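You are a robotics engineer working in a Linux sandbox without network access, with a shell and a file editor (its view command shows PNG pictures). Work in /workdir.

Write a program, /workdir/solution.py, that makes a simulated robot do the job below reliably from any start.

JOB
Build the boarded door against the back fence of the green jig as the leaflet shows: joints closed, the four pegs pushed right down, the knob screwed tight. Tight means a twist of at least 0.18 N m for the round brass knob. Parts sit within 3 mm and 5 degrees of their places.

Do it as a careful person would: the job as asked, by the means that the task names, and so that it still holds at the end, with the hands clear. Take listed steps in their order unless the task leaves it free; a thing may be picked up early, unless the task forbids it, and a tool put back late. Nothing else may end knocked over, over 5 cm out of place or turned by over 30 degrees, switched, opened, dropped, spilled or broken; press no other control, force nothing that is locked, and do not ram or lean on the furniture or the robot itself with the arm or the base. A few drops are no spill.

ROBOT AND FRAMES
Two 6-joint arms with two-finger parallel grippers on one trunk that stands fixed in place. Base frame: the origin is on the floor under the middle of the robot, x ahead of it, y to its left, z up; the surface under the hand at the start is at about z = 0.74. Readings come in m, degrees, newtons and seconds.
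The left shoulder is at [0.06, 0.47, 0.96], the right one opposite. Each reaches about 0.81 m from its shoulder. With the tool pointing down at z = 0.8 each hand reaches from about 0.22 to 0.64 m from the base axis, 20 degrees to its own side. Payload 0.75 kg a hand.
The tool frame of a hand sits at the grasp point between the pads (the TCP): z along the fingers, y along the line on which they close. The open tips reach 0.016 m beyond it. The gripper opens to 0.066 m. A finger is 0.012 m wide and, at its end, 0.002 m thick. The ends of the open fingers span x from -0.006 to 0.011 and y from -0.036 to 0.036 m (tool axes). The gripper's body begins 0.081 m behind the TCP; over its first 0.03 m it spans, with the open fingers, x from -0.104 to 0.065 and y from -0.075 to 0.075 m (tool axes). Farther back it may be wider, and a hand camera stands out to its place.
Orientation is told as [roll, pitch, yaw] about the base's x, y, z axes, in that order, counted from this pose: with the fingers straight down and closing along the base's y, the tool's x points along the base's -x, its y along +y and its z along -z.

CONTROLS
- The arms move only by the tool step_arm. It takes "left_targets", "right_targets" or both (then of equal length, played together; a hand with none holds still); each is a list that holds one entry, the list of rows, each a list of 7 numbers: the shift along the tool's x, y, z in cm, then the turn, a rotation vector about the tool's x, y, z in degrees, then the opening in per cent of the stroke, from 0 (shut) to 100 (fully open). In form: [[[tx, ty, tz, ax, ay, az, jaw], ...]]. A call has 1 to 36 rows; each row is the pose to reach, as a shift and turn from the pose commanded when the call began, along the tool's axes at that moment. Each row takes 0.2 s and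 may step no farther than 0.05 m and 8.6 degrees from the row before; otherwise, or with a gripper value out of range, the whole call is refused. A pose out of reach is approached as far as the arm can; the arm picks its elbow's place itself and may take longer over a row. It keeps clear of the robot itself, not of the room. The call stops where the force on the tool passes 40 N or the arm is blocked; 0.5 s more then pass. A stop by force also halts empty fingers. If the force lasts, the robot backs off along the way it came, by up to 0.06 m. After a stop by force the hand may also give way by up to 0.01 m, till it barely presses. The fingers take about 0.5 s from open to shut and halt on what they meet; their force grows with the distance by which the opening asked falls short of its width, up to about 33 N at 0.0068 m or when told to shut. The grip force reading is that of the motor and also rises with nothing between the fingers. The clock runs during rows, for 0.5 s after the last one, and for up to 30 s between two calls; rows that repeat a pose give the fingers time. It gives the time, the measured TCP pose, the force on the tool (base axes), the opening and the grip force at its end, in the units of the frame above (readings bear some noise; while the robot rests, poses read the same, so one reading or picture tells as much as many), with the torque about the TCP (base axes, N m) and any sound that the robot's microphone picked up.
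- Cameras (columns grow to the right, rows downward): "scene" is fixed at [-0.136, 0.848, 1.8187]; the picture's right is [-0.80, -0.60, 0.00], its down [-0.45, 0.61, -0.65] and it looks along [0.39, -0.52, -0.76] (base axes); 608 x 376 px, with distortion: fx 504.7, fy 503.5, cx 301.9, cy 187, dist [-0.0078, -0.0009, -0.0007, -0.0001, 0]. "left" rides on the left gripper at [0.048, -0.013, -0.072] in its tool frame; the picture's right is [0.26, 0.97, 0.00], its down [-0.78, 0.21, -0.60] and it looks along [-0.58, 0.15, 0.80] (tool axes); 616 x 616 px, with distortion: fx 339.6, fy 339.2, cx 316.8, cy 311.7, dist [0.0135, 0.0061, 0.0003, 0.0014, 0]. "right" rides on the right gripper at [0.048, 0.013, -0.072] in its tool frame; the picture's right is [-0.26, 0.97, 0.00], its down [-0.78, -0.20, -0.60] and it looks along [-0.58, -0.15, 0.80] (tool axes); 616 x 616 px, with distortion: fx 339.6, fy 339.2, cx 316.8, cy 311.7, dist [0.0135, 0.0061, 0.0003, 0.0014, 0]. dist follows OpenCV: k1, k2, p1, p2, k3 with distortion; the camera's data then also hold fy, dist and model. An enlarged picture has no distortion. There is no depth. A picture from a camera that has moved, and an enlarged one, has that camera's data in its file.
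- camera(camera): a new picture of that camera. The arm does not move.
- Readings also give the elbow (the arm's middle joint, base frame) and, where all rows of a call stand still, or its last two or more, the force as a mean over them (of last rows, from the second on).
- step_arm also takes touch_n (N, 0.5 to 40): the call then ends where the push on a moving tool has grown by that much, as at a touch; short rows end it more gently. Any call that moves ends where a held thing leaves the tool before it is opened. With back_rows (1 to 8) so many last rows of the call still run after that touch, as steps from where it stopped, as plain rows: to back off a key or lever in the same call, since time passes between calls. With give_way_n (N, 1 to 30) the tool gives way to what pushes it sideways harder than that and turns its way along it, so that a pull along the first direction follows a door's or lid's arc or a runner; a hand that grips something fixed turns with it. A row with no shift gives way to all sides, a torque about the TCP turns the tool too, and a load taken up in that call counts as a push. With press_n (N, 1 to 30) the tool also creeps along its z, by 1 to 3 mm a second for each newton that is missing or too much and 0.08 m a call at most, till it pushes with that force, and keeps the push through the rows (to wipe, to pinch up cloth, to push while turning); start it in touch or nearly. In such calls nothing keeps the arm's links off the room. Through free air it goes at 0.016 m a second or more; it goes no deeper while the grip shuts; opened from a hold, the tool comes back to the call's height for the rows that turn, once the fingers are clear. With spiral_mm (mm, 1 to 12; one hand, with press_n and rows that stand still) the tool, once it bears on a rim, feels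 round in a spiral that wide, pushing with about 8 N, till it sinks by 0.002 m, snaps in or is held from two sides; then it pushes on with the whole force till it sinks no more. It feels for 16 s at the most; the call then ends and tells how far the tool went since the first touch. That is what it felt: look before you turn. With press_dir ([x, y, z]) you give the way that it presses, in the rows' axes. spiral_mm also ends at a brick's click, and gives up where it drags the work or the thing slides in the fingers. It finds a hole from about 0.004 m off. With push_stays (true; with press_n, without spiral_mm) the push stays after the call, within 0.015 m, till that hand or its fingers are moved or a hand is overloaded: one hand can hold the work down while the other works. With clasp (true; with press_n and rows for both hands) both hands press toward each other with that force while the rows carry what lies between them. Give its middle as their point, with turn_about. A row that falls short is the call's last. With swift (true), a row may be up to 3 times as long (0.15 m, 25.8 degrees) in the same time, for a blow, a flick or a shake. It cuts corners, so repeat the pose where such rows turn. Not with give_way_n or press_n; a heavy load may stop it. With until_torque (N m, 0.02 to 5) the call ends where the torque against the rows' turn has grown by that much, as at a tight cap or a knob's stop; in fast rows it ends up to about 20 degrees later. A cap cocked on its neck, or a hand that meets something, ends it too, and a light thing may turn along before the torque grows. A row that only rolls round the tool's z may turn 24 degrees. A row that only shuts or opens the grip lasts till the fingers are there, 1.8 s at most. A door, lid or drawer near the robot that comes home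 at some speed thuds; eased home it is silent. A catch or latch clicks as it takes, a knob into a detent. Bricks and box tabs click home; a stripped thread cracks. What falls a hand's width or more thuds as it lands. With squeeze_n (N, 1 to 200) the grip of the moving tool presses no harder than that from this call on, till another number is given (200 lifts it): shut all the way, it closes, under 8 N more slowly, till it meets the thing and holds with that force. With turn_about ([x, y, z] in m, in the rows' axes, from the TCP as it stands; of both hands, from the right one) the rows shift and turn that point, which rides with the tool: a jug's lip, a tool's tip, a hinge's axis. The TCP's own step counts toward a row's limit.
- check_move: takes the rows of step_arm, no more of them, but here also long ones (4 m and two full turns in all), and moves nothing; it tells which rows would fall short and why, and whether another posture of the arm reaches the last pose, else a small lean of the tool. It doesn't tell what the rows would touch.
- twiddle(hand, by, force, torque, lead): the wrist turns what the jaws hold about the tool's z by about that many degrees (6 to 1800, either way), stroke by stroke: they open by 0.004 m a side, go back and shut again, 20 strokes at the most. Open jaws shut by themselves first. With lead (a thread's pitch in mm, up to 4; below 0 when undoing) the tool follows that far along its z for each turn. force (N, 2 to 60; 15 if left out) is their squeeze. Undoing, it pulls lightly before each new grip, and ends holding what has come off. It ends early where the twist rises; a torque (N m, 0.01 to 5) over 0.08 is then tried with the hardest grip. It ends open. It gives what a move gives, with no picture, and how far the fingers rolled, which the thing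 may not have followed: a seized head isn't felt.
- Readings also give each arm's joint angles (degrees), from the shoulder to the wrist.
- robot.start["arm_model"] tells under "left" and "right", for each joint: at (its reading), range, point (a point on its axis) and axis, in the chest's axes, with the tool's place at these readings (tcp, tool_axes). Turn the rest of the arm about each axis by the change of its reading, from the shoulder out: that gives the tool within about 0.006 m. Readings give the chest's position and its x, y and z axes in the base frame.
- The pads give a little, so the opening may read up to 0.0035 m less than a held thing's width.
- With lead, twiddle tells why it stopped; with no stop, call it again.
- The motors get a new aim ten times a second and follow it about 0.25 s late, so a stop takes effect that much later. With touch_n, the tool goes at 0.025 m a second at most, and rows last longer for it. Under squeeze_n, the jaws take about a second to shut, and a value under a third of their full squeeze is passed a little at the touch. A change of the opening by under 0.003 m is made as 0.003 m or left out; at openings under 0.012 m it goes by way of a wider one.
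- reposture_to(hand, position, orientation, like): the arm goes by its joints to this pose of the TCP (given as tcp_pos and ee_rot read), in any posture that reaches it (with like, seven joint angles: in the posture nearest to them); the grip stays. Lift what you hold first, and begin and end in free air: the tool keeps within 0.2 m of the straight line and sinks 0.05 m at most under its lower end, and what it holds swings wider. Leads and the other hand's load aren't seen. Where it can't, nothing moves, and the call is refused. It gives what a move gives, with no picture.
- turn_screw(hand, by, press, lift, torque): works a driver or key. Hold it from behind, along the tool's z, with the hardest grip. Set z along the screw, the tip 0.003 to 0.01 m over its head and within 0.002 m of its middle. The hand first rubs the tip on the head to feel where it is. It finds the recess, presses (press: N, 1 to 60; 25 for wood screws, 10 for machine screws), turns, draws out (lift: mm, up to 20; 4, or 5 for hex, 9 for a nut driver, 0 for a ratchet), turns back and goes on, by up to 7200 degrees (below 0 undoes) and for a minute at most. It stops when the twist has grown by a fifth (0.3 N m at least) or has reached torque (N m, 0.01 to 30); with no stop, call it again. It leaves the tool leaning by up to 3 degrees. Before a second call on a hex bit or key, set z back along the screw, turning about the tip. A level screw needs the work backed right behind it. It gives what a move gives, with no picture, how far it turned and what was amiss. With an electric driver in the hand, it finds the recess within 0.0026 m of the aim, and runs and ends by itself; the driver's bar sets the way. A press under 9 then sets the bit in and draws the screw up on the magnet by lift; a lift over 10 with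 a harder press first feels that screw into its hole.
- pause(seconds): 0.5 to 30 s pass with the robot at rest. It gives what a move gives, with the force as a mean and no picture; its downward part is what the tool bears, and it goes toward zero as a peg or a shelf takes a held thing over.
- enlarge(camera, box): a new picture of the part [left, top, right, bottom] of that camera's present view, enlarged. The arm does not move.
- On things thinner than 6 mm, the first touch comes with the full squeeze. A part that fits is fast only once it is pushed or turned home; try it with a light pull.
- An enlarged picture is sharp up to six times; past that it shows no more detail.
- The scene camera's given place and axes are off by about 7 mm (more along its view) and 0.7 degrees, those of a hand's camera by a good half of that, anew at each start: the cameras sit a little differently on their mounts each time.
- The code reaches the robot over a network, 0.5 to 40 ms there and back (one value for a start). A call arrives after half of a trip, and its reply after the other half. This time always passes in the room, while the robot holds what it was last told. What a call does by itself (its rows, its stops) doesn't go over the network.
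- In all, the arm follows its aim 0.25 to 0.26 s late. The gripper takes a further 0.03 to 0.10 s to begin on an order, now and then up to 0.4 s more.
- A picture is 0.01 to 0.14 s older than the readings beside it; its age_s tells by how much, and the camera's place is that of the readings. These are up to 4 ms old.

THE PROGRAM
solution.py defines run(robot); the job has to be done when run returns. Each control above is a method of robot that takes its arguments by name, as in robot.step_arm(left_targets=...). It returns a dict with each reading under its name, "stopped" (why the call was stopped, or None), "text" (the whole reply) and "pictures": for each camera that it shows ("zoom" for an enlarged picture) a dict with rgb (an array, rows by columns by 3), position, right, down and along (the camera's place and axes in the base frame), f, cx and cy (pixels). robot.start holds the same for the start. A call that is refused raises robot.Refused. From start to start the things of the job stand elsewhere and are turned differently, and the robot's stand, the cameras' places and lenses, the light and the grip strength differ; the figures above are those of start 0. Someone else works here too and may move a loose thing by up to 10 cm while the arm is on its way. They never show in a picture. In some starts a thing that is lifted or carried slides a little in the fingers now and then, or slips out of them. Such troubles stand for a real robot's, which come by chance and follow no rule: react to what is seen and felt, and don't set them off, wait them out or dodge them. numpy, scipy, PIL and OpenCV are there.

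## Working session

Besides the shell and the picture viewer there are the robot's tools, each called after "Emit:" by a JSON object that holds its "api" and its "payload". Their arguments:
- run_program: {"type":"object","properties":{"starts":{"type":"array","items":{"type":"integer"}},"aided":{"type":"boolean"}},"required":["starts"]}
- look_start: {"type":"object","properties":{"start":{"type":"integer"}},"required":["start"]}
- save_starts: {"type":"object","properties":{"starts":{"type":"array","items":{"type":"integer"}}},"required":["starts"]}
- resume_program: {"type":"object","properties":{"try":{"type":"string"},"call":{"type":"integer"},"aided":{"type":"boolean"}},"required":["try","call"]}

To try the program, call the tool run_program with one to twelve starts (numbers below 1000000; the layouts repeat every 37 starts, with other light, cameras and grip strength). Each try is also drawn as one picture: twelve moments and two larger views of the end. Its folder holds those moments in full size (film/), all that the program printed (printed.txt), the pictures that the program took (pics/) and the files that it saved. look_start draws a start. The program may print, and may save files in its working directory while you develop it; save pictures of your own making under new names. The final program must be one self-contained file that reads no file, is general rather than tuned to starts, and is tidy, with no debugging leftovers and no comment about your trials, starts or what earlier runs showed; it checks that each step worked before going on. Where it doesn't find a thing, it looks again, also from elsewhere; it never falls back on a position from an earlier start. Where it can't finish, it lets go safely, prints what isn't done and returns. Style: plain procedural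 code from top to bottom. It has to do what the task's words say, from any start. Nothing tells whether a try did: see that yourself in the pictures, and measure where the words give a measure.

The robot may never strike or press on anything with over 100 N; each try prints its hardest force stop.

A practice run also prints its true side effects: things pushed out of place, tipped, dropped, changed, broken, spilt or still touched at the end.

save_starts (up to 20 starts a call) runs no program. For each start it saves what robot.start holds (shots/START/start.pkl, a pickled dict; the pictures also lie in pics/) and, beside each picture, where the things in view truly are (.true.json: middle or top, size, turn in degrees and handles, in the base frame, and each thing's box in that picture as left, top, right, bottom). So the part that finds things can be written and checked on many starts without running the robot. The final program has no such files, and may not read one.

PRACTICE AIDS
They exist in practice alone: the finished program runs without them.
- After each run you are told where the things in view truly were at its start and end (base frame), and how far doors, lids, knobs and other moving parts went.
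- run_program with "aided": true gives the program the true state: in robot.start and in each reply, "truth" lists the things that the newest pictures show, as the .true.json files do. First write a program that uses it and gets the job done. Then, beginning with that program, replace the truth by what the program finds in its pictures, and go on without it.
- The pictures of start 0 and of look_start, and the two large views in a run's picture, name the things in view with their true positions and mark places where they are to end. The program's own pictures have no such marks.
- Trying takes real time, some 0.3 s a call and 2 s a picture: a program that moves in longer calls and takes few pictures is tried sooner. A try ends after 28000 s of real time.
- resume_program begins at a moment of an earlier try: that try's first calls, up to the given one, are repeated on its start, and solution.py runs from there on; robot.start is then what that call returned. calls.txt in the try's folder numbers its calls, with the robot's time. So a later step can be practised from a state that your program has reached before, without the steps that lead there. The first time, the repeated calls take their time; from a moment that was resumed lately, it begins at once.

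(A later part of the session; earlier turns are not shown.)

```bash
cd /workdir; wc -l src/*.py dev/*.py; cat mk; cat src/00*.py src/10_geom.py src/20_shapes.py 2>/dev/null
```

```text
   139 src/10_geom.py
   157 src/20_shapes.py
   110 src/30_filter.py
   285 src/40_vision.py
   147 src/50_motion.py
   166 src/55_plan.py
   121 src/60_search.py
    18 src/65_survey.py
   229 src/70_bars.py
   226 src/80_round.py
    15 dev/a2.py
     7 dev/a3.py
    53 dev/a4.py
    30 dev/a5.py
    16 dev/a6.py
    24 dev/a7.py
    77 dev/a8.py
    36 dev/base0.py
    34 dev/e1.py
    26 dev/e2.py
    29 dev/e3.py
    36 dev/e4.py
    40 dev/fitdim.py
    21 dev/j1.py
    40 dev/j2.py
    22 dev/j3.py
    17 dev/k1.py
    15 dev/k2.py
    25 dev/kin0.py
    53 dev/lib.py
     6 dev/pp.py
    15 dev/sheet.py
    23 dev/t1.py
    32 dev/t2.py
    39 dev/t3.py
    13 dev/t4.py
    18 dev/t5.py
    13 dev/t6.py
    26 dev/t7.py
     7 dev/t8.py
     7 dev/v1.py
   135 dev/vis0.py
    94 dev/wrap.py
    17 dev/x1.py
    14 dev/x2.py
    22 dev/x3.py
  2695 total
#!/bin/sh
cd /workdir; cat src/*.py dev/wrap.py dev/$1.py > solution.py; python3 -m py_compile solution.py
"""Builds the boarded door in the green jig.

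Everything is seen with the two hand cameras.  Edge models of the things are
fitted to the pictures, and one Kalman filter holds the poses of the things
together with the errors of the arms.  Lengths are in metres and angles in
radians, except in the drawings of the parts, which are in millimetres.
"""
import cv2
import numpy as np
from scipy.spatial.transform import Rotation

MM = 1e-3
DEG = np.pi / 180
HANDS = ('left', 'right')
SIDE = {'left': 1, 'right': -1}
TABLE = 0.740
PLATE = TABLE + 12 * MM
UP = np.array([0.0, 0.0, 1.0])
RANDOM = np.random.default_rng(0)


class Trouble(Exception):
    """A step that could not be done."""


# ---------------------------------------------------------------- geometry

def rx(a):
    c, s = np.cos(a), np.sin(a)
    return np.array([[1, 0, 0], [0, c, -s], [0, s, c]])


def ry(a):
    c, s = np.cos(a), np.sin(a)
    return np.array([[c, 0, s], [0, 1, 0], [-s, 0, c]])


def rz(a):
    c, s = np.cos(a), np.sin(a)
    return np.array([[c, -s, 0], [s, c, 0], [0, 0, 1]])


def frame(position=(0, 0, 0), axes=np.eye(3)):
    pose = np.eye(4)
    pose[:3, :3], pose[:3, 3] = axes, position
    return pose


def inverse(pose):
    return frame(-pose[:3, :3].T @ pose[:3, 3], pose[:3, :3].T)


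def apply(pose, points):
    return np.asarray(points) @ pose[:3, :3].T + pose[:3, 3]


def shifted(pose, shift):
    return frame(pose[:3, 3] + shift, pose[:3, :3])


def twist(step):
    """The pose given by a shift and a rotation vector."""
    return frame(step[:3], Rotation.from_rotvec(step[3:]).as_matrix())


def untwist(pose):
    return np.r_[pose[:3, 3], Rotation.from_matrix(pose[:3, :3]).as_rotvec()]


def unit(vector):
    return vector / (np.linalg.norm(vector, axis=-1, keepdims=True) + 1e-12)


def wrap(angle):
    return (angle + np.pi) % (2 * np.pi) - np.pi


def heading(pose):
    return np.arctan2(pose[1, 0], pose[0, 0])


def turn_between(start, end):
    """The shortest rotation that takes one unit vector to another."""
    normal = np.cross(start, end)
    angle = np.arctan2(np.linalg.norm(normal), start @ end)
    return Rotation.from_rotvec(angle * unit(normal)).as_matrix()


def spread(shift_mm, turn_deg):
    """Standard deviations of a pose, each given for all axes or for each."""
    return np.r_[np.ones(3) * shift_mm * MM, np.ones(3) * turn_deg * DEG]


def lying(shift_mm, turn_deg):
    """Standard deviations for a thing that lies flat on a known surface."""
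    return spread(np.array([shift_mm, shift_mm, 0.1]), np.array([0.05, 0.05, turn_deg]))


# -------------------------------------------------------------- kinematics

SHOULDER = {hand: np.array([0.06, 0.47 * SIDE[hand], 0.96]) for hand in HANDS}
ELBOW = np.array([0.05955, 0, 0.3])
UPPER_ARM, FOREARM, WRIST = np.linalg.norm(ELBOW), 0.3, 0.1997
ELBOW_BEND = np.arctan2(ELBOW[0], ELBOW[2])
JOINT_LOW = np.array([-150, -90, 30, -100, 12, -170]) * DEG
JOINT_HIGH = np.array([150, 67, 165, 100, 122, 170]) * DEG
DOWN = np.diag([-1.0, 1.0, -1.0])


def forward(hand, q):
    axes = rz(q[0]) @ ry(q[1])
    point = SHOULDER[hand] + axes @ ELBOW
    axes = axes @ ry(q[2])
    point = point + FOREARM * axes[:, 2]
    axes = axes @ rz(q[3]) @ ry(q[4]) @ rz(q[5])
    return frame(point + WRIST * axes[:, 2], axes)


def joints(hand, pose):
    """Joint angles for a pose; the arm is straight for one out of reach."""
    wrist = pose[:3, 3] - WRIST * pose[:3, 2] - SHOULDER[hand]
    reach = np.linalg.norm(wrist)
    squares = UPPER_ARM ** 2 - FOREARM ** 2 + reach ** 2
    lift = np.arccos(min(1, squares / (2 * UPPER_ARM * reach)))
    fold = np.arcsin(min(1, UPPER_ARM * np.sin(lift) / FOREARM))
    q0 = np.arctan2(wrist[1], wrist[0])
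    q1 = np.arctan2(np.hypot(*wrist[:2]), wrist[2]) - lift - ELBOW_BEND
    q2 = lift + fold + ELBOW_BEND
    rest = (rz(q0) @ ry(q1 + q2)).T @ pose[:3, :3]
    return np.array([q0, q1, q2, np.arctan2(rest[1, 2], rest[0, 2]),
                     np.arccos(np.clip(rest[2, 2], -1, 1)),
                     np.arctan2(rest[2, 1], -rest[2, 0])])


def read_pose(reply, hand):
    turn = Rotation.from_euler('xyz', reply[hand + '_ee_rot'], degrees=True)
    return frame(reply[hand + '_tcp_pos'], turn.as_matrix() @ DOWN)


# --------------------------------------------------- drawings of the things
# A part has its origin under its middle and its length along x.  Mortises and
# grooves are on its +y side.

def rect(x0, x1, y0, y1):
    return [(x0, y0), (x1, y0), (x1, y1), (x0, y1)]


def circle(x, y, radius, count=16):
    turns = np.arange(count) * 2 * np.pi / count
    return [(x + radius * np.cos(a), y + radius * np.sin(a)) for a in turns]


def prism(outline, bottom, top, colour=None):
    """A convex solid: the normals and offsets of its faces, and its corners."""
    corners = np.array(outline, float)
    sides = np.roll(corners, -1, 0) - corners
    normals = unit(np.c_[sides[:, 1], -sides[:, 0], np.zeros(len(sides))])
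    normals *= np.sign(normals[0, :2] @ (corners[0] - corners.mean(0)))
    offsets = np.r_[(normals[:, :2] * corners).sum(1), top, -bottom]
    return dict(normals=np.r_[normals, [UP, -UP]], offsets=offsets * MM, colour=colour,
                corners=np.c_[corners, np.full(len(corners), top)] * MM)


def path(outline, z):
    return [((*a, z), (*b, z)) for a, b in zip(outline, outline[1:])]


def loop(outline, z):
    return path(outline + outline[:1], z)


def posts(outline, bottom, top):
    return [((*corner, bottom), (*corner, top)) for corner in outline]


def block(outline, bottom, top):
    return (loop(outline, bottom) + loop(outline, top)
            + posts(outline, bottom, top))


def lathe(profile):
    """Points on a convex turned body, given as (radius, height) pairs."""
    return MM * np.array([(*point, z) for radius, z in profile
                          for point in circle(0, 0, radius, 48)])


def along_lines(lines, pitch):
    """Evenly spaced points on straight lines, and the lines' directions."""
    points, ways = [np.zeros((0, 3))], [np.zeros((0, 3))]
    for start, end in np.array(lines, float):
        count = max(1, round(np.linalg.norm(end - start) / pitch))
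        shares = (np.arange(count)[:, None] + 0.5) / count
        points.append(start + shares * (end - start))
        ways.append(np.tile(unit(end - start), (count, 1)))
    return np.vstack(points) * MM, np.vstack(ways)


def drawing(colour, size, solids, lines, turned=(), pitch=3):
    points, ways = along_lines(lines, pitch)
    return dict(colour=colour, size=np.array(size) * MM, solids=solids,
                points=points, ways=ways, turned=list(turned))


def draw_stile(studded):
    body = rect(-130, 130, -20, 20)
    lines = block(body, 0, 20)
    for x in (-110, 110):
        lines += loop(circle(x, 5, 4.9), 20)
        mouth = [(a, 20, z) for a, z in rect(x - 13, x + 13, 5.5, 14.5)]
        lines += list(zip(mouth, mouth[1:] + mouth[:1]))
    stud = [lathe([(3, 20), (3, 34), (2, 35)])] if studded else []
    return drawing('wood', (260, 40, 20), [prism(body, 0, 20)], lines, stud)


def draw_rail():
    body = rect(-60, 60, -20, 20)
    solids = [prism(body, 0, 20)]
    lines = loop(body, 0) + loop(body, 20) + posts(body[:2], 0, 20)
    lines += path(body[2:], 6.3) + path(body[2:], 13.7)
    for end in (-1, 1):
        tenon = [(end * x, y) for x, y in ((60, -12), (87, -12), (90, -9),
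                                           (90, 9), (87, 12), (60, 12))]
        solids.append(prism(tenon, 6.7, 13.3))
        lines += loop(tenon, 13.3) + path(tenon, 6.7)
        lines += loop(circle(end * 75, 0, 5), 13.3)
    return drawing('wood', (180, 40, 20), solids, lines)


def draw_board(colour):
    body = [(-89.4, -17.5), (-87, -20), (87, -20), (89.4, -17.5)]
    body += [(-x, -y) for x, y in body]
    top = rect(-89.4, 89.4, -17.7, 17.7)
    lines = loop(body, 0) + path(body[1:3], 13.8) + path(body[5:7], 13.8)
    lines += path(top[1:3], 16) + path([top[3], top[0]], 16)
    for end in (-1, 1):
        lines += path([(end * 89.4, -20), (end * 96.2, -20)], 11.3)
        lines += path([(end * 89.4, 20), (end * 96.2, 20)], 11.3)
        for z in (7, 13):
            lines += path([(end * 96.2, -17), (end * 96.2, 17)], z)
    solids = [prism(body, 0, 13.8), prism(top, 0, 16), prism(rect(-96.2, 96.2, -17, 17), 7, 13),
              prism(rect(-96.2, 96.2, -20, 20), 8.7, 11.3)]
    return drawing(colour, (192, 40, 16), solids, lines)


def draw_jig():
    """The origin is on the plate, at the middle of the back fence's face."""
    plate, back = rect(-265, 19.5, -152, 152), rect(0, 19.5, -152, 152)
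    solids = [prism(plate, -12, 0), prism(back, 0, 14.6, 'fence')]
    lines = block(plate, -12, 0) + loop(back, 14.6) + posts(back, 0, 14.6)
    lines += path([(0, -131), (0, 131)], 0)
    for side in (-1, 1):
        fence = [(x, side * y) for x, y in ((0, 130.8), (-120, 130.8), (-140.3, 136.2),
                                            (-140.3, 151.5), (0, 151.5))]
        solids.append(prism(fence, 0, 7.7, 'fence'))
        lines += path(fence, 7.7) + path(fence[:4], 0) + posts(fence[2:4], 0, 7.7)
    return drawing('green', (285, 304, 15), solids, lines, pitch=4)


def draw_stand(length, width):
    body = rect(-length / 2, length / 2, -width / 2, width / 2)
    return drawing('green', (length, width, 18), [prism(body, 0, 18)],
                   block(body, 0, 18))


# The corners of a finger at its tip and 40 mm behind it, in the tool's axes.
FINGER_TIP = MM * np.array([(-1.34, 0.17, 16), (8.29, 0.17, 16),
                            (8.29, 1.97, 16), (-1.34, 1.97, 16)])
FINGER_ROOT = MM * np.array([(-15.3, 3.94, -24), (17.5, 4.32, -24),
                             (16.59, 18.84, -24), (-15.3, 12, -24)])


def finger(opening, side, share):
    """The section of a finger at that share of the way from tip to root."""
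    corners = FINGER_TIP + share * (FINGER_ROOT - FINGER_TIP)
    return (corners + [0, 0.49 * opening, 0]) * [1, side, 1]


PEGS = ('peg 1', 'peg 2', 'peg 3', 'peg 4')
PEG = drawing('dark', (10, 10, 36), [prism(circle(0, 0, 4.6, 8), 4, 35)], [],
              [lathe([(3.3, 0), (5, 4.6), (5, 35.2), (4.2, 36)])])
ROSE = drawing('brass', (32, 32, 5), [prism(circle(0, 0, 15.7), 0, 5)], loop(circle(0, 0, 3.3), 5),
               [lathe([(16, 0), (16, 5)])], pitch=1.5)
KNOB = drawing('brass', (28, 28, 30),
               [prism(circle(0, 0, 7.7), 0, 17), prism(circle(0, 0, 13.7), 17, 26.7)], [],
               [lathe([(8, 0), (8, 17)]), lathe([(14, 17), (14, 26.7), (12, 28.3), (8, 29.2), (3, 30.2)])])
SHAPES = {
    'jig': draw_jig(),
    'plain stile': draw_stile(False), 'studded stile': draw_stile(True),
    'left rail': draw_rail(), 'right rail': draw_rail(),
    'first pale board': draw_board('pale'), 'dark board': draw_board('dark'),
    'last pale board': draw_board('pale'),
    'peg block': draw_stand(136, 40), 'knob block': draw_stand(116, 48),
    'rose': ROSE, 'knob': KNOB, **{name: PEG for name in PEGS},
}
```

```bash
cd /workdir; cat src/30_filter.py src/40_vision.py
```

```text
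# -------------------------------------------------------- the Kalman filter
# The state comes in slots of six numbers.  An arm has four: the offsets of its
# joints, of its base and of its camera, and a flex that changes as it moves.
# A thing has one: its offset from the pose at which it was last anchored.

SLOTS = 40
FLEX = spread(0.8, 0.22)
state = np.zeros(6 * SLOTS)
covariance = np.zeros((6 * SLOTS, 6 * SLOTS))
arms, things, slots = {}, {}, {}


def slot(key):
    first = 6 * slots.setdefault(key, len(slots))
    return slice(first, first + 6)


def reset_slot(key, deviations):
    part = slot(key)
    state[part] = covariance[part] = covariance[:, part] = 0
    covariance[part, part] = np.diag(deviations ** 2)


def loosen(key, deviations):
    covariance[slot(key), slot(key)] += np.diag(deviations ** 2)


def start_arm(hand, reply):
    side = SIDE[hand]
    seen = reply['pictures'][hand]
    u, _, v = np.linalg.svd(np.c_[seen['right'], seen['down'], seen['along']])
    tool = read_pose(reply, hand)
    arms[hand] = dict(q=joints(hand, tool), flexed_at=joints(hand, tool),
                      mount=inverse(tool) @ frame(seen['position'], u @ v),
                      opening=reply[hand + '_opening'], side=side)
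    reset_slot((hand, 'joints'), np.array([1.3, 1, 1.4, 3, 2.2, 2.6]) * DEG)
    reset_slot((hand, 'base'), spread(np.array([6, 3, 3]), 0.1))
    reset_slot((hand, 'camera'), spread(4, 0.4))
    reset_slot((hand, 'flex'), FLEX)


def let_flex(hand):
    """Forget as much of the flex as the arm's travel since then warrants."""
    arm, part = arms[hand], slot((hand, 'flex'))
    travel = np.linalg.norm((arm['q'] - arm['flexed_at']) * [1, 1, 1, .5, .5, .3])
    keep = np.exp(-travel / (50 * DEG))
    arm['flexed_at'] = arm['q']
    state[part] *= keep
    covariance[part] *= keep
    covariance[:, part] *= keep
    loosen((hand, 'flex'), FLEX * np.sqrt(1 - keep ** 2))


def tool_pose(hand, q=None):
    """Where the tool truly is when the joints read q."""
    q = arms[hand]['q'] if q is None else q
    return (twist(state[slot((hand, 'base'))])
            @ forward(hand, q + state[slot((hand, 'joints'))])
            @ twist(state[slot((hand, 'flex'))]))


def readings_for(hand, pose):
    """What the joints read when the tool truly is at this pose."""
    bare = (inverse(twist(state[slot((hand, 'base'))])) @ pose
            @ inverse(twist(state[slot((hand, 'flex'))])))
    return joints(hand, bare) - state[slot((hand, 'joints'))]


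def mount(hand):
    return arms[hand]['mount'] @ twist(state[slot((hand, 'camera'))])


def camera_pose(hand, q=None):
    return tool_pose(hand, q) @ mount(hand)


def anchor(name, pose, deviations, held_by=None):
    """Say where a thing is; a held one rides with the tool from now on."""
    if held_by:
        pose = inverse(tool_pose(held_by)) @ pose
    things[name] = dict(pose=pose, held_by=held_by)
    reset_slot(name, deviations)


def pose_of(name):
    thing = things[name]
    pose = thing['pose'] @ twist(state[slot(name)])
    return tool_pose(thing['held_by']) @ pose if thing['held_by'] else pose


def linearise(function, keys):
    """The Jacobian of a pose that depends on these slots of the state."""
    pose, jacobian = function(), np.zeros((6, len(state)))
    for key in keys:
        for i in range(slot(key).start, slot(key).stop):
            state[i] += 1e-6
            jacobian[:, i] = untwist(inverse(pose) @ function()) / 1e-6
            state[i] -= 1e-6
    return jacobian


def absorb(jacobian, information, pull):
    """Update the filter with a measured pose, given in information form."""
    shared = covariance @ jacobian.T
    gain = shared @ np.linalg.inv(np.eye(len(pull)) + information @ jacobian @ shared)
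    state[:] += gain @ pull
    covariance[:] -= gain @ information @ shared.T
    covariance[:] = (covariance + covariance.T) / 2


# ------------------------------------------------------------------ pictures

def hull_points(points):
    """Indices of the points, in camera axes, that make up their silhouette."""
    flat = points[:, :2] / np.maximum(points[:, 2:], 2 * MM)
    return cv2.convexHull(flat.astype(np.float32), returnPoints=False).ravel()


def project(view, points):
    depth = np.maximum(points[..., 2:], 2 * MM)
    return points[..., :2] / depth * view['focal'] + view['centre']


def rays_through(view, pixels):
    return np.c_[(pixels - view['centre']) / view['focal'], np.ones(len(pixels))]


def lookup(image, pixels):
    """The image's values at these pixels; zero outside it."""
    flat = pixels.reshape(-1, 2).astype(np.float32)
    flat = np.resize(flat, (len(flat) // 1024 + 1, 1024, 2))
    values = cv2.remap(image, flat, None, cv2.INTER_LINEAR)
    values = values.reshape(-1, *image.shape[2:])[:pixels.size // 2]
    return values.reshape(*pixels.shape[:-1], *image.shape[2:])


def make_view(hand, picture):
    """A picture without distortion, with its gradients and its edges."""
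    focal = np.array([picture['f'], picture.get('fy', picture['f'])])
    centre = np.array([picture['cx'], picture['cy']])
    lens = np.array([[focal[0], 0, centre[0]], [0, focal[1], centre[1]], [0, 0, 1]])
    size = picture['rgb'].shape[1::-1]
    maps = cv2.initUndistortRectifyMap(lens, np.array(picture.get('dist', [0.0] * 5)),
                                       None, lens, size, cv2.CV_32FC1)
    rgb = cv2.remap(picture['rgb'].astype(np.float32), *maps, cv2.INTER_CUBIC,
                    borderMode=cv2.BORDER_REPLICATE)
    rgb = cv2.GaussianBlur(rgb, (0, 0), 0.8)
    view = dict(hand=hand, q=arms[hand]['q'], opening=arms[hand]['opening'],
                camera=camera_pose(hand), focal=focal, centre=centre, rgb=rgb,
                dx=cv2.Sobel(rgb, cv2.CV_32F, 1, 0) / 8,
                dy=cv2.Sobel(rgb, cv2.CV_32F, 0, 1) / 8)
    strongest = (view['dx'] ** 2 + view['dy'] ** 2).argmax(2)[..., None]
    dx, dy = (np.take_along_axis(view[key], strongest, 2)[..., 0] for key in ('dx', 'dy'))
    edges = cv2.Canny((16 * dx).astype(np.int16), (16 * dy).astype(np.int16),
                      30, 60, L2gradient=True) > 0
    slant = np.arctan2(dy, dx)
    view['distance'] = np.stack([
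        np.minimum(255, 4 * cv2.distanceTransform(
            np.uint8(~(edges & (np.abs(np.sin(slant - k * np.pi / 8)) < 0.33))),
            cv2.DIST_L2, 3)) for k in range(8)]).astype(np.uint8)
    mask_fingers(view)
    sort_colours(view)
    return view


def ramp(values, low, high):
    return np.clip((values - low) / (high - low), 0, 1)


def sort_colours(view):
    """Say for each pixel how green, wooden, dark and pale it is."""
    level = view['rgb'].clip(0, 255)
    logs, light = np.log(level + 3), level.mean(2)
    red, yellow = logs[..., 0] - logs[..., 1], logs[..., 1] - logs[..., 2]
    arm = arms[view['hand']]
    plate = (yellow - red > 0.3) & (red < -0.1) & (light > 80) & (level.max(2) < 245)
    if 'tint' not in arm and plate.sum() > 20000:
        arm['tint'] = np.median(red[plate]) + 0.18, np.median(yellow[plate]) - 0.2
    tint = arm.get('tint', (-0.06, 0.02))
    red, yellow = red - np.float32(tint[0]), yellow - np.float32(tint[1])
    view['green'] = ramp(yellow - red, 0.14, 0.26) * ramp(red, -0.04, -0.1) * ramp(light, 15, 30)
    view['dark'] = (ramp(red, 0.12, 0.22) * ramp(light, 165, 145) * ramp(light, 10, 18)
                    * np.maximum(ramp(yellow - red, 0.16, 0.08), ramp(light, 60, 40)))
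    view['wood'] = ramp(yellow, 0.2, 0.3) * ramp(red, -0.04, 0.02) * (1 - view['dark'])
    view['pale'] = np.maximum(ramp(red + yellow, 0.04, 0.11) * ramp(light, 110, 160),
                              ramp(level[..., 0], 240, 251)) * (1 - view['wood']) * (1 - view['green'])
    view['brass'] = np.maximum(view['wood'] + view['dark'], view['pale'])


def mask_fingers(view):
    clear = np.zeros(view['rgb'].shape[:2], np.uint8)
    clear[7:-7, 7:-7] = 1
    for side in (-1, 1):
        corners = np.vstack([finger(view['opening'], side, share) for share in (0, 1.75)])
        corners = apply(inverse(mount(view['hand'])), corners)
        outline = project(view, corners[hull_points(corners)])
        cv2.fillConvexPoly(clear, outline.round().astype(np.int32), 0)
    view['clear'] = cv2.erode(clear, np.ones((7, 7), np.uint8)).astype(np.float32)


def cast(rays, scene):
    """At what multiple of each ray the scene is met, and the colour there."""
    nearest, colours = np.full(len(rays), np.inf), np.full(len(rays), 'table')
    for shape, pose in scene:
        eye, ways = inverse(pose)[:3, 3], rays @ pose[:3, :3]
        for solid in shape['solids']:
            slope = ways @ solid['normals'].T + 1e-12
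            meet = (solid['offsets'] - 0.2 * MM - solid['normals'] @ eye) / slope
            enter = np.where(slope < 0, meet, 0).max(1)
            hit = enter < np.minimum(nearest, np.where(slope > 0, meet, np.inf).min(1))
            nearest[hit], colours[hit] = enter[hit], solid['colour'] or shape['colour']
    return nearest, colours


def outline_of(shape, pose):
    """Edge points and their directions, for a shape at a pose in camera axes."""
    points, ways = [shape['points']], [shape['ways']]
    for body in shape['turned']:
        ring = body[hull_points(apply(pose, body))] / MM
        more = along_lines(list(zip(ring, np.roll(ring, -1, 0))), 1.5)
        points.append(more[0])
        ways.append(more[1])
    return np.vstack(points), np.vstack(ways)


def visible_edges(view, shape, pose, scene):
    """Edge points in view, with their pixels, normals and pixel Jacobians."""
    points, ways = outline_of(shape, pose)
    seen = apply(pose, points)
    pixels = project(view, seen)
    tangents = project(view, apply(pose, points + MM * ways)) - pixels
    keep = (seen[:, 2] > 20 * MM) & (lookup(view['clear'], pixels) > 0.9)
    keep &= np.linalg.norm(tangents, axis=1) * seen[:, 2] > 0.25 * MM * view['focal'][0]
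    keep[keep] = cast(seen[keep], scene)[0] > 1
    points, pixels, tangents = points[keep], pixels[keep], unit(tangents[keep])
    flow = np.stack([project(view, apply(pose @ twist(step), points)) - pixels
                     for step in 1e-5 * np.eye(6)], -1) / 1e-5
    return points, pixels, tangents @ [[0, 1], [-1, 0]], flow


def nearest_edges(view, pixels, normals, reach):
    """How far along each normal the picture has an edge, and how clear it is."""
    steps = np.arange(-reach - 0.5, reach + 0.6, 0.5)
    probes = pixels[:, None] + steps[:, None] * normals[:, None]
    slope = 0
    for aside in (-1.5, 0, 1.5):
        at = probes + aside * normals[:, None] @ [[0, 1], [-1, 0]]
        slope = slope + (lookup(view['dx'], at) * normals[:, None, :1]
                         + lookup(view['dy'], at) * normals[:, None, 1:]) / 3
    slope = np.linalg.norm(slope, axis=2)
    before, peak, after = slope[:, :-2], slope[:, 1:-1], slope[:, 2:]
    merit = np.sqrt(peak) * np.exp(-1.4 * (steps[1:-1] / reach) ** 2)
    merit *= (peak >= before) & (peak > after) & (peak > 1.8)
    best = np.arange(len(pixels)), merit.argmax(1)
    before, peak, after = before[best], peak[best], after[best]
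    fine = 0.25 * (before - after) / np.minimum(before - 2 * peak + after, -1e-6)
    return steps[1:-1][best[1]] + fine.clip(-1, 1), np.minimum(peak / 6, 1) * (merit[best] > 0)


def agreement(view, shape, pose, scene, changes, blur, most):
    """How well edges and colours agree with the view, for each change of pose."""
    points, pixels, normals, _ = visible_edges(view, shape, pose, scene)
    if len(points) < 6:
        return np.zeros(len(changes))
    some = RANDOM.permutation(len(points))[:most]
    points, pixels, normals = points[some], pixels[some], normals[some]
    aside = normals * RANDOM.uniform(2, 2 + 2 * blur, (len(points), 1))
    depth = np.tile(apply(pose, points)[:, 2:], (2, 1))
    probes = rays_through(view, np.r_[pixels + aside, pixels - aside]) * depth
    colours = cast(probes, scene)[1]
    expected = np.where(colours == shape['colour'], 1.0, -1.0) * bool(shape['solids'])
    expected[(colours == 'fence') & (shape['colour'] != 'green')] = 0
    points = np.r_[points, apply(inverse(pose), probes)]
    turns = pose[:3, :3] @ Rotation.from_rotvec(changes[:, 3:]).as_matrix()
    seen = points @ turns.transpose(0, 2, 1) + apply(pose, changes[:, :3])[:, None]
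    u, v = (project(view, seen) + 0.5).clip(0, len(view['clear']) - 1).astype(int).T
    clear, count = view['clear'][v, u], len(pixels)
    slants = np.round(np.arctan2(normals[:, 1], normals[:, 0]) * 8 / np.pi).astype(int) % 8
    distance = view['distance'][slants[:, None], v[:count], u[:count]] / 4
    edges = (1 / (1 + (distance / blur) ** 2) - 0.4) * clear[:count]
    paint = (view[shape['colour']][v[count:], u[count:]] - 0.5) * clear[count:]
    return (edges.sum(0) + expected @ paint) / most


def moved(items, step):
    return [(shape, pose @ twist(part)) for (shape, pose), part in zip(items, step.reshape(-1, 6))]


def rough_fit(view, items, prior, others):
    """The offsets of the items, within the prior, that agree best with the view."""
    root = np.linalg.cholesky(prior + 1e-14 * np.eye(len(prior)))
    doubts = np.concatenate([
        np.linalg.norm(visible_edges(view, *item, items + others)[3] @ rows, axis=(1, 2))
        for item, rows in zip(items, np.split(root, len(items)))])
    best = np.zeros(len(prior))
    if len(doubts) < 12:
        return best
    blur, tries = 0.3 * doubts.mean(), 1.2 * RANDOM.normal(size=(2000, len(prior)))
    for _ in range(int(np.clip(4 + 3 * np.log2(blur + 0.1), 2, 14))):
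        now = moved(items, root @ best)
        changes = np.split((tries - best) @ root.T, len(items), 1)
        merit = np.mean([agreement(view, *item, now + others, change, max(blur, 1.0),
                                   max(50, 160 // len(items)))
                         for item, change in zip(now, changes)], 0)
        elite = tries[np.argsort(0.002 * (tries ** 2).sum(1) / len(items) - merit)[:25]]
        best, blur = elite[0], 0.7 * blur
        scatter = RANDOM.normal(size=(480, 25)) @ (elite - elite.mean(0)) / 5
        scatter *= RANDOM.uniform(0.2, 1.3, (480, 1))
        scatter[np.arange(0, 480, 4), RANDOM.integers(len(prior), size=120)] += RANDOM.normal(0, 0.6, 120)
        tries = np.r_[elite, np.repeat(elite[:12], 40, 0) + scatter]
    return root @ best


def fine_fit(view, items, prior, others, step):
    """Gauss-Newton fit of the edges; says which share of each item's were found."""
    size = len(prior)
    for reach in (4, 3, 2.5, 2, 1.5, 1.5):
        now, slopes, misses, weights = moved(items, step), [], [], []
        for i, item in enumerate(now):
            _, pixels, normals, flow = visible_edges(view, *item, now + others)
            miss, clearness = nearest_edges(view, pixels, normals, reach)
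            slopes.append(np.zeros((len(miss), size)))
            slopes[i][:, 6 * i:6 * i + 6] = np.einsum('ni,nij->nj', normals, flow)
            misses.append(miss + slopes[i] @ step)
            weights.append(clearness * 40 / max(40, len(miss)) / 0.5 ** 2)
        slope, miss = np.vstack(slopes), np.concatenate(misses)
        for _ in range(3):
            weight = np.concatenate(weights) / (1 + ((miss - slope @ step) / (0.3 * reach)) ** 2)
            information, pull = slope.T @ (slope * weight[:, None]), slope.T @ (weight * miss)
            step = np.linalg.solve(np.eye(size) + prior @ information, prior @ pull)
    found = [np.sum((np.abs(m - s @ step) < 0.9) & (w > 0)) / max(len(m), 15)
             for s, m, w in zip(slopes, misses, weights)]
    return dict(step=step, found=np.array(found), information=information, pull=pull,
                surprise=step @ np.linalg.solve(prior + 1e-14 * np.eye(size), step))


def scene_in(view, names):
    """These things, with their poses in the axes of the view's camera."""
    to_camera = inverse(camera_pose(view['hand'], view['q']))
    return [(SHAPES[name], to_camera @ pose_of(name)) for name in names]


def in_sight(view, name):
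    """How many of a thing's edge points the view should show."""
    return len(visible_edges(view, *scene_in(view, [name])[0], scene_in(view, things))[0])


def measure(view, names):
    """Fit known things to a view together, without touching the filter."""
    hand, jacobians = view['hand'], []
    for name in names:
        keys = [name, (hand, 'camera')]
        keys += [(arm, key) for key in ('joints', 'base', 'flex')
                 for arm in {hand, things[name]['held_by'] or hand}]
        jacobians.append(linearise(lambda: scene_in(view, [name])[0][1], keys))
    jacobian = np.vstack(jacobians)
    prior = jacobian @ covariance @ jacobian.T
    items = scene_in(view, names)
    others = scene_in(view, [name for name in things if name not in names])
    step = rough_fit(view, items, prior, others)
    return dict(fine_fit(view, items, prior, others, step), jacobian=jacobian)


def track(view, names, enough=0.6):
    """Correct the filter by a view; gives those of the things that were seen."""
    names = [name for name in names if name in things and in_sight(view, name) >= 20]
    while names:
        fit = measure(view, names)
        if fit['found'].min() >= enough and fit['surprise'] < 30 + 10 * len(names):
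            absorb(fit['jacobian'], fit['information'], fit['pull'])
            break
        del names[fit['found'].argmin()]
    view['camera'] = camera_pose(view['hand'], view['q'])
    return names


def fit_fingers(view):
    """Find how the camera sits on the hand from the fingers' silhouettes."""
    hand = view['hand']
    pose, lines = inverse(mount(hand)), []
    jacobian = linearise(lambda: inverse(mount(hand)), [(hand, 'camera')])
    for side in (-1, 1):
        corners = np.vstack([finger(view['opening'], side, share) for share in (0, 0.6)])
        ring = list(hull_points(apply(pose, corners)))
        lines += [corners[[a, b]] / MM for a, b in zip(ring, ring[1:] + ring[:1]) if min(a, b) < 4]
    items = [(drawing('dark', (0, 0, 0), [], lines, pitch=1), pose)]
    whole = dict(view, clear=np.ones_like(view['clear']))
    prior = jacobian @ covariance @ jacobian.T
    fit = fine_fit(whole, items, prior, [], rough_fit(whole, items, prior, []))
    if fit['found'][0] > 0.75:
        absorb(jacobian, fit['information'], fit['pull'])
        mask_fingers(view)
    return fit['found'][0] > 0.75
```

```bash
cd /workdir; cat src/50_motion.py src/55_plan.py
```

```text
# -------------------------------------------------------------------- motion
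# A joint comes to rest off its aim, by its sag and, against the way it last
# went, by its friction.  Aims allow for that, and each move improves the figures.

JOINT_SLACK = np.array([0.04, 0.04, 0.06, 0.1, 0.1, 0.25]) * DEG
STIFFNESS = np.array([72, 200, 200, 60, 100, 12])
STROKE = 66 * MM
link, recent = {}, []


def call(control, **arguments):
    """Use one of the robot's controls and take in its readings."""
    reply = getattr(link['robot'], control)(**arguments)
    for hand in HANDS:
        if hand + '_ee_rot' in reply:
            arms[hand].update(q=joints(hand, read_pose(reply, hand)),
                              opening=reply[hand + '_opening'],
                              force=np.array(reply[hand + '_contact_force']),
                              moment=np.array(reply[hand + '_moment']))
    return reply


def lag(hand, q, ways):
    """How far from their aims the joints rest after going these ways (0: still)."""
    pose = forward(hand, q)
    out = np.hypot(*(pose[:2, 3] - SHOULDER[hand][:2]))
    lean = pose[:2, 2] @ [np.cos(q[0]), np.sin(q[0])]
    sag = np.array([0, 2.35 * out, 0.55, 0, 0.5 * lean, 0]) * DEG
    friction = np.array([0.28, 1.5 * out, 0.48, 0.13, 0.2, 0.36]) * DEG
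    learnt = arms[hand]['learnt']
    return sag + learnt[0] - ways * (friction + learnt[1])


def bend(hand, q, force):
    """How far the joints give under that force at the tool."""
    moves = [forward(hand, q + step)[:3, 3] - forward(hand, q)[:3, 3] for step in 1e-6 * np.eye(6)]
    return np.dot(moves, force) / 1e-6 / STIFFNESS


def send(hand, aims):
    """Play a list of joint aims."""
    arm = arms[hand]
    poses = [forward(hand, q) for q in [arm['aim']] + aims]
    rows = poses[:1]
    for start, end in zip(poses, poses[1:]):
        step = untwist(inverse(start) @ end)
        count = 1 + int(max(np.linalg.norm(step[:3]) / 0.048, np.linalg.norm(step[3:]) / (8.3 * DEG)))
        rows += [start @ twist(step * k / count) for k in range(1, count + 1)]
    for first in range(0, len(rows) - 1, 20):
        steps = [untwist(inverse(rows[first]) @ pose) for pose in rows[first + 1:first + 21]]
        targets = [[*map(float, step / spread(10, 1)), float(100 * arm['jaw'] / STROKE)] for step in steps]
        stopped = call('step_arm', **{hand + '_targets': [targets]})['stopped']
        if stopped:
            arm['aim'] = arm['q']
            raise Trouble('the %s arm stopped: %s' % (hand, stopped))
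    arm['aim'] = aims[-1]


def eased(length, pace):
    """Shares of a way of that length, in steps that start softly and end slowly."""
    steps = [min(0.7 * MM, length)]
    while sum(steps) < length:
        steps.insert(0, min(2.3 * steps[0], pace, 0.6 * (length - sum(steps)) + 0.3 * pace))
    return np.cumsum(steps) / sum(steps)


def way_to(hand, goal, pace, level=1.0, detour=lambda pose, share: pose):
    """Readings along a line to a true pose; at full level a held thing does not tip."""
    first, last, start, path = arms[hand]['q'], readings_for(hand, goal), tool_pose(hand), []
    length = max(np.linalg.norm(goal[:3, 3] - start[:3, 3]), 0.25 * np.abs(last - first).max())
    for share in eased(length + 1e-6, pace):
        q = first + share * (last - first)
        axes, between = tool_pose(hand, q)[:3, :3], start + share * (goal - start)
        upright = unit(axes @ between[2, :3])
        axes = turn_between(upright, unit(upright + level * (UP - upright))) @ axes
        path.append(q + wrap(readings_for(hand, detour(frame(between[:3, 3], axes), share)) - q))
    return path


def follow(hand, path, force=np.zeros(3)):
    """Lead the joints along a path of readings, allowing for their lag and a load."""
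    arm, aims = arms[hand], []
    arm['ways'], turned_at = np.zeros(6), arm['q']
    for i, q in enumerate(path):
        going = np.abs(q - turned_at) > JOINT_SLACK
        arm['ways'] = np.where(going, np.sign(q - turned_at), arm['ways'])
        turned_at = np.where(going, q, turned_at)
        aims.append(q - lag(hand, q, arm['ways'])
                    + bend(hand, q, force) * min(1, (i + 1) / min(3, len(path))))
    send(hand, aims)


def glide(hand, goal, pace, force=np.zeros(3)):
    """Move the tool in a straight line, ready to push with that force."""
    follow(hand, way_to(hand, goal, pace), force)


def learn(hand):
    """Improve the sag and friction of those joints that have just moved freely."""
    arm = arms[hand]
    miss = (arm['q'] - arm['aim'] - lag(hand, arm['q'], arm['ways'])).clip(-DEG, DEG)
    arm['learnt'] += [0.3 * miss * arm['ways'] ** 2, -0.12 * miss * arm['ways']]


def off_by(hand, pose):
    """How far the tool is from a pose, a degree counting as a millimetre."""
    miss = untwist(inverse(pose) @ tool_pose(hand))
    return max(np.linalg.norm(miss[:3]), np.linalg.norm(miss[3:]) / DEG * MM)


def go(hand, goal, within=1.0, pace=35 * MM):
    """Move the tool through free air until it is that near a pose."""
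    for _ in range(6):
        glide(hand, goal, pace)
        learn(hand)
        if off_by(hand, goal) < within:
            break


def set_jaws(hand, opening):
    if abs(opening - arms[hand]['jaw']) > 0.5 * MM:
        arms[hand]['jaw'] = opening
        send(hand, [arms[hand]['aim']] * 2)


def rest_pose(hand):
    return frame([0.30, 0.46 * SIDE[hand], 1.0], DOWN)


def wake(hand):
    """Bring an arm to rest by its joints, which also tells where it is aimed."""
    pose = rest_pose(hand)
    call('reposture_to', hand=hand, position=list(map(float, pose[:3, 3])), orientation=[0, 0, 0])
    arms[hand].update(aim=joints(hand, pose), learnt=np.zeros((2, 6)), jaw=STROKE)


def look(hand):
    picture = call('camera', camera=hand)['pictures'][hand]
    let_flex(hand)
    view = make_view(hand, picture)
    if view['opening'] > 60 * MM:
        fit_fingers(view)
        arms[hand]['window'] = {key: view[key] for key in ('clear', 'focal', 'centre')}
    recent[:] = recent[-15:] + [view]
    return view


# ------------------------------------------------------------------ planning

CRUISING = TABLE + 64 * MM
TIP = np.array([3.5, 0, 16]) * MM
BODY = MM * np.array(
    [(x, y, z) for x in np.linspace(-104, 65, 9) for y in np.linspace(-75, 75, 7) for z in (-81, -135)]
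    + [(x, y, -64) for x in (35, 55, 72) for y in (-35, 0, 35)])
# The leaflet leans behind the jig.  Its ends may reach farther; there a gap counts a quarter.
LEAFLET = dict(normals=np.array([(-0.94, 0, 0.33), (0, 1, 0), (0, -1, 0), (0, 0, 1)]),
               offsets=np.array([-52, 170, 150, 260]) * MM)
LEAFLET_ENDS = dict(normals=LEAFLET['normals'] / 4,
                    offsets=(np.array([-52, 300, 290, 260]) / 4 - 13) * MM)
PLATFORM = prism(rect(-500, 190, -900, 900), 0, 835)
TABLE_TOP = dict(normals=UP[None], offsets=np.array([TABLE]))


def tool_at(tip, yaw, lean, roll=0.0):
    """The tool's pose with the middle of its fingertips at that point."""
    axes = rz(yaw) @ rx(roll) @ ry(lean) @ DOWN
    return frame(tip - axes @ TIP, axes)


def random_axes(most_tilt):
    bearing, yaw = RANDOM.uniform(-np.pi, np.pi, 2)
    return rz(bearing) @ ry(most_tilt * RANDOM.random() ** 0.7) @ rz(yaw) @ DOWN


def finger_points(opening, shares=(0, 0.1, 0.2, 0.3, 0.4, 0.55, 0.75, 1, 1.3, 1.7)):
    return np.vstack([finger(opening, side, share) for share in shares for side in (-1, 1)])


def obstacles(ignore=()):
    """The faces of all that stands about, and where each solid's faces begin."""
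    solids = [(TABLE_TOP, frame()), (PLATFORM, frame())]
    if 'jig' in things:
        solids += [(LEAFLET, pose_of('jig')), (LEAFLET_ENDS, pose_of('jig'))]
    solids += [(solid, pose_of(name)) for name in things for solid in SHAPES[name]['solids']
               if name not in ignore and not things[name]['held_by']]
    normals = [solid['normals'] @ pose[:3, :3].T for solid, pose in solids]
    offsets = [solid['offsets'] + n @ pose[:3, 3] for (solid, pose), n in zip(solids, normals)]
    return np.vstack(normals), np.concatenate(offsets), np.cumsum([0] + [*map(len, offsets)])[:-1]


def gaps(points, world):
    """How far each point is from the nearest obstacle."""
    normals, offsets, firsts = world
    return np.maximum.reduceat(points @ normals.T - offsets, firsts, axis=1).min(1)


def strain(hand, pose):
    """A cost that grows toward the ends of the joints' ranges."""
    q = readings_for(hand, pose)
    room = np.minimum(q - JOINT_LOW, JOINT_HIGH - q)
    return np.exp(-room / (9 * DEG)).sum() if room.min() > 0 else np.inf


def trouble_at(hand, pose, opening, world, room=2 * MM):
    """The cost of a pose: the arm's strain and the hand's lack of room."""
    cost = strain(hand, pose)
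    if cost < np.inf:
        fingers = gaps(apply(pose, finger_points(opening)), world).min()
        body = gaps(apply(pose, BODY), world).min()
        cost += 0.4 * max(0, room - fingers) / MM + 0.15 * max(0, 15 * MM + room - body) / MM
    return cost


def cheapest(options, what):
    """The option with the least cost, which comes first in each."""
    best = min(options, key=lambda option: option[0], default=[np.inf])
    if best[0] > 20:
        raise Trouble('no way to ' + what)
    return best[1:]


def distance_to(hand, pose):
    return np.abs(readings_for(hand, pose) - arms[hand]['q']) @ [1, 1, 1, 0.5, 0.5, 0.3]


def raised(pose, height):
    return shifted(pose, height * UP)


def held_by(hand):
    return [name for name in things if things[name]['held_by'] == hand]


def points_on(hand):
    """Points on a hand and on what it holds, in the tool's axes."""
    points = [finger_points(arms[hand]['opening'], (0, 0.5, 1)), BODY]
    for name in held_by(hand):
        box = [(x, y, z) for x in (-0.5, 0, 0.5) for y in (-0.5, 0.5) for z in (0, 1)]
        points.append(apply(inverse(tool_pose(hand)) @ pose_of(name), box * SHAPES[name]['size']))
    return np.vstack(points)


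def cruise(hand, goal):
    """Take the tool up and over the things, until it is above a pose."""
    points, world = points_on(hand), obstacles()

    def lifted(pose):
        return raised(pose, max(0, CRUISING - apply(pose, points)[:, 2].min()))

    if off_by(hand, lifted(tool_pose(hand))) > 5 * MM:
        go(hand, lifted(tool_pose(hand)))
    options = []
    for level, bow in ((1, 0), (1, 0.04), (1, 0.1), (0.6, 0), (0.6, 0.05), (0, 0), (0, 0.06)):
        inward = bow * unit((SHOULDER[hand] - goal[:3, 3]) * [1, 1, 0])
        path = way_to(hand, lifted(goal), 35 * MM, level,
                      lambda pose, share: lifted(shifted(pose, np.sin(np.pi * share) * inward)))
        beyond = max(np.max([JOINT_LOW - path, path - JOINT_HIGH]) - 3 * DEG, 0)
        gap = min(gaps(apply(tool_pose(hand, q), points), world).min() for q in path)
        options.append((beyond / DEG + 0.3 * max(0, 12 * MM - gap) / MM + 2 * (1 - level) + 5 * bow, path))
        if options[-1][0] < 0.6:
            break
    note('cruise', [round(o[0], 1) for o in options]) if len(options) > 1 else None
    follow(hand, min(options, key=lambda option: option[0])[1])
    learn(hand)


def travel(hand, goal, within=4 * MM):
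    """Take the tool to a pose, with the other arm at rest."""
    other = HANDS[hand == 'left']
    if off_by(other, rest_pose(other)) > 0.08:
        cruise(other, rest_pose(other))
    if off_by(hand, goal) > 0.02:
        cruise(hand, goal)
    if off_by(hand, goal) > within:
        go(hand, goal, within)


def viewpoint(hands, points, distance, steep, bearing):
    """A hand and a pose from which its camera shows these points well."""
    world, middle, options = obstacles(), points.mean(0), []
    for hand in hands:
        arm, eye = arms[hand], mount(hand)
        for _ in range(700):
            axes = random_axes(50 * DEG)
            ray = axes @ eye[:3, :3] @ unit(np.r_[RANDOM.normal([0, 0.15], 0.15), 1])
            pose = frame(middle - distance * RANDOM.uniform(0.9, 1.2) * ray - axes @ eye[:3, 3], axes)
            cost = trouble_at(hand, pose, STROKE, world, 25 * MM)
            if cost == np.inf:
                continue
            seen = apply(inverse(pose @ eye), points)
            cost += 5 * (1 - lookup(arm['window']['clear'], project(arm['window'], seen)).mean())
            cost += ((np.arcsin(-ray[2]) - steep) / (22 * DEG)) ** 2 + 0.25 * distance_to(hand, pose)
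            cost += sum(0.8 * np.exp(-(np.linalg.norm(view['camera'][:3, 3] - (pose @ eye)[:3, 3])
                                       / (0.4 * distance)) ** 2) for view in recent[-3:])
            if bearing is not None:
                cost += 2 * (1 + np.cos(np.arctan2(ray[1], ray[0]) - bearing))
            options.append((cost, hand, pose))
    return cheapest(options, 'look there')


def look_at(points, distance, steep=70 * DEG, bearing=None, hands=HANDS):
    """A picture of these points, from that far, that steeply and from that side."""
    hand, pose = viewpoint(hands, np.array(points), distance, steep, bearing)
    travel(hand, pose, 0.02)
    set_jaws(hand, STROKE)
    return look(hand)


def corners_of(*names):
    return np.vstack([apply(pose_of(name), solid['corners'])
                      for name in names for solid in SHAPES[name]['solids']])
```

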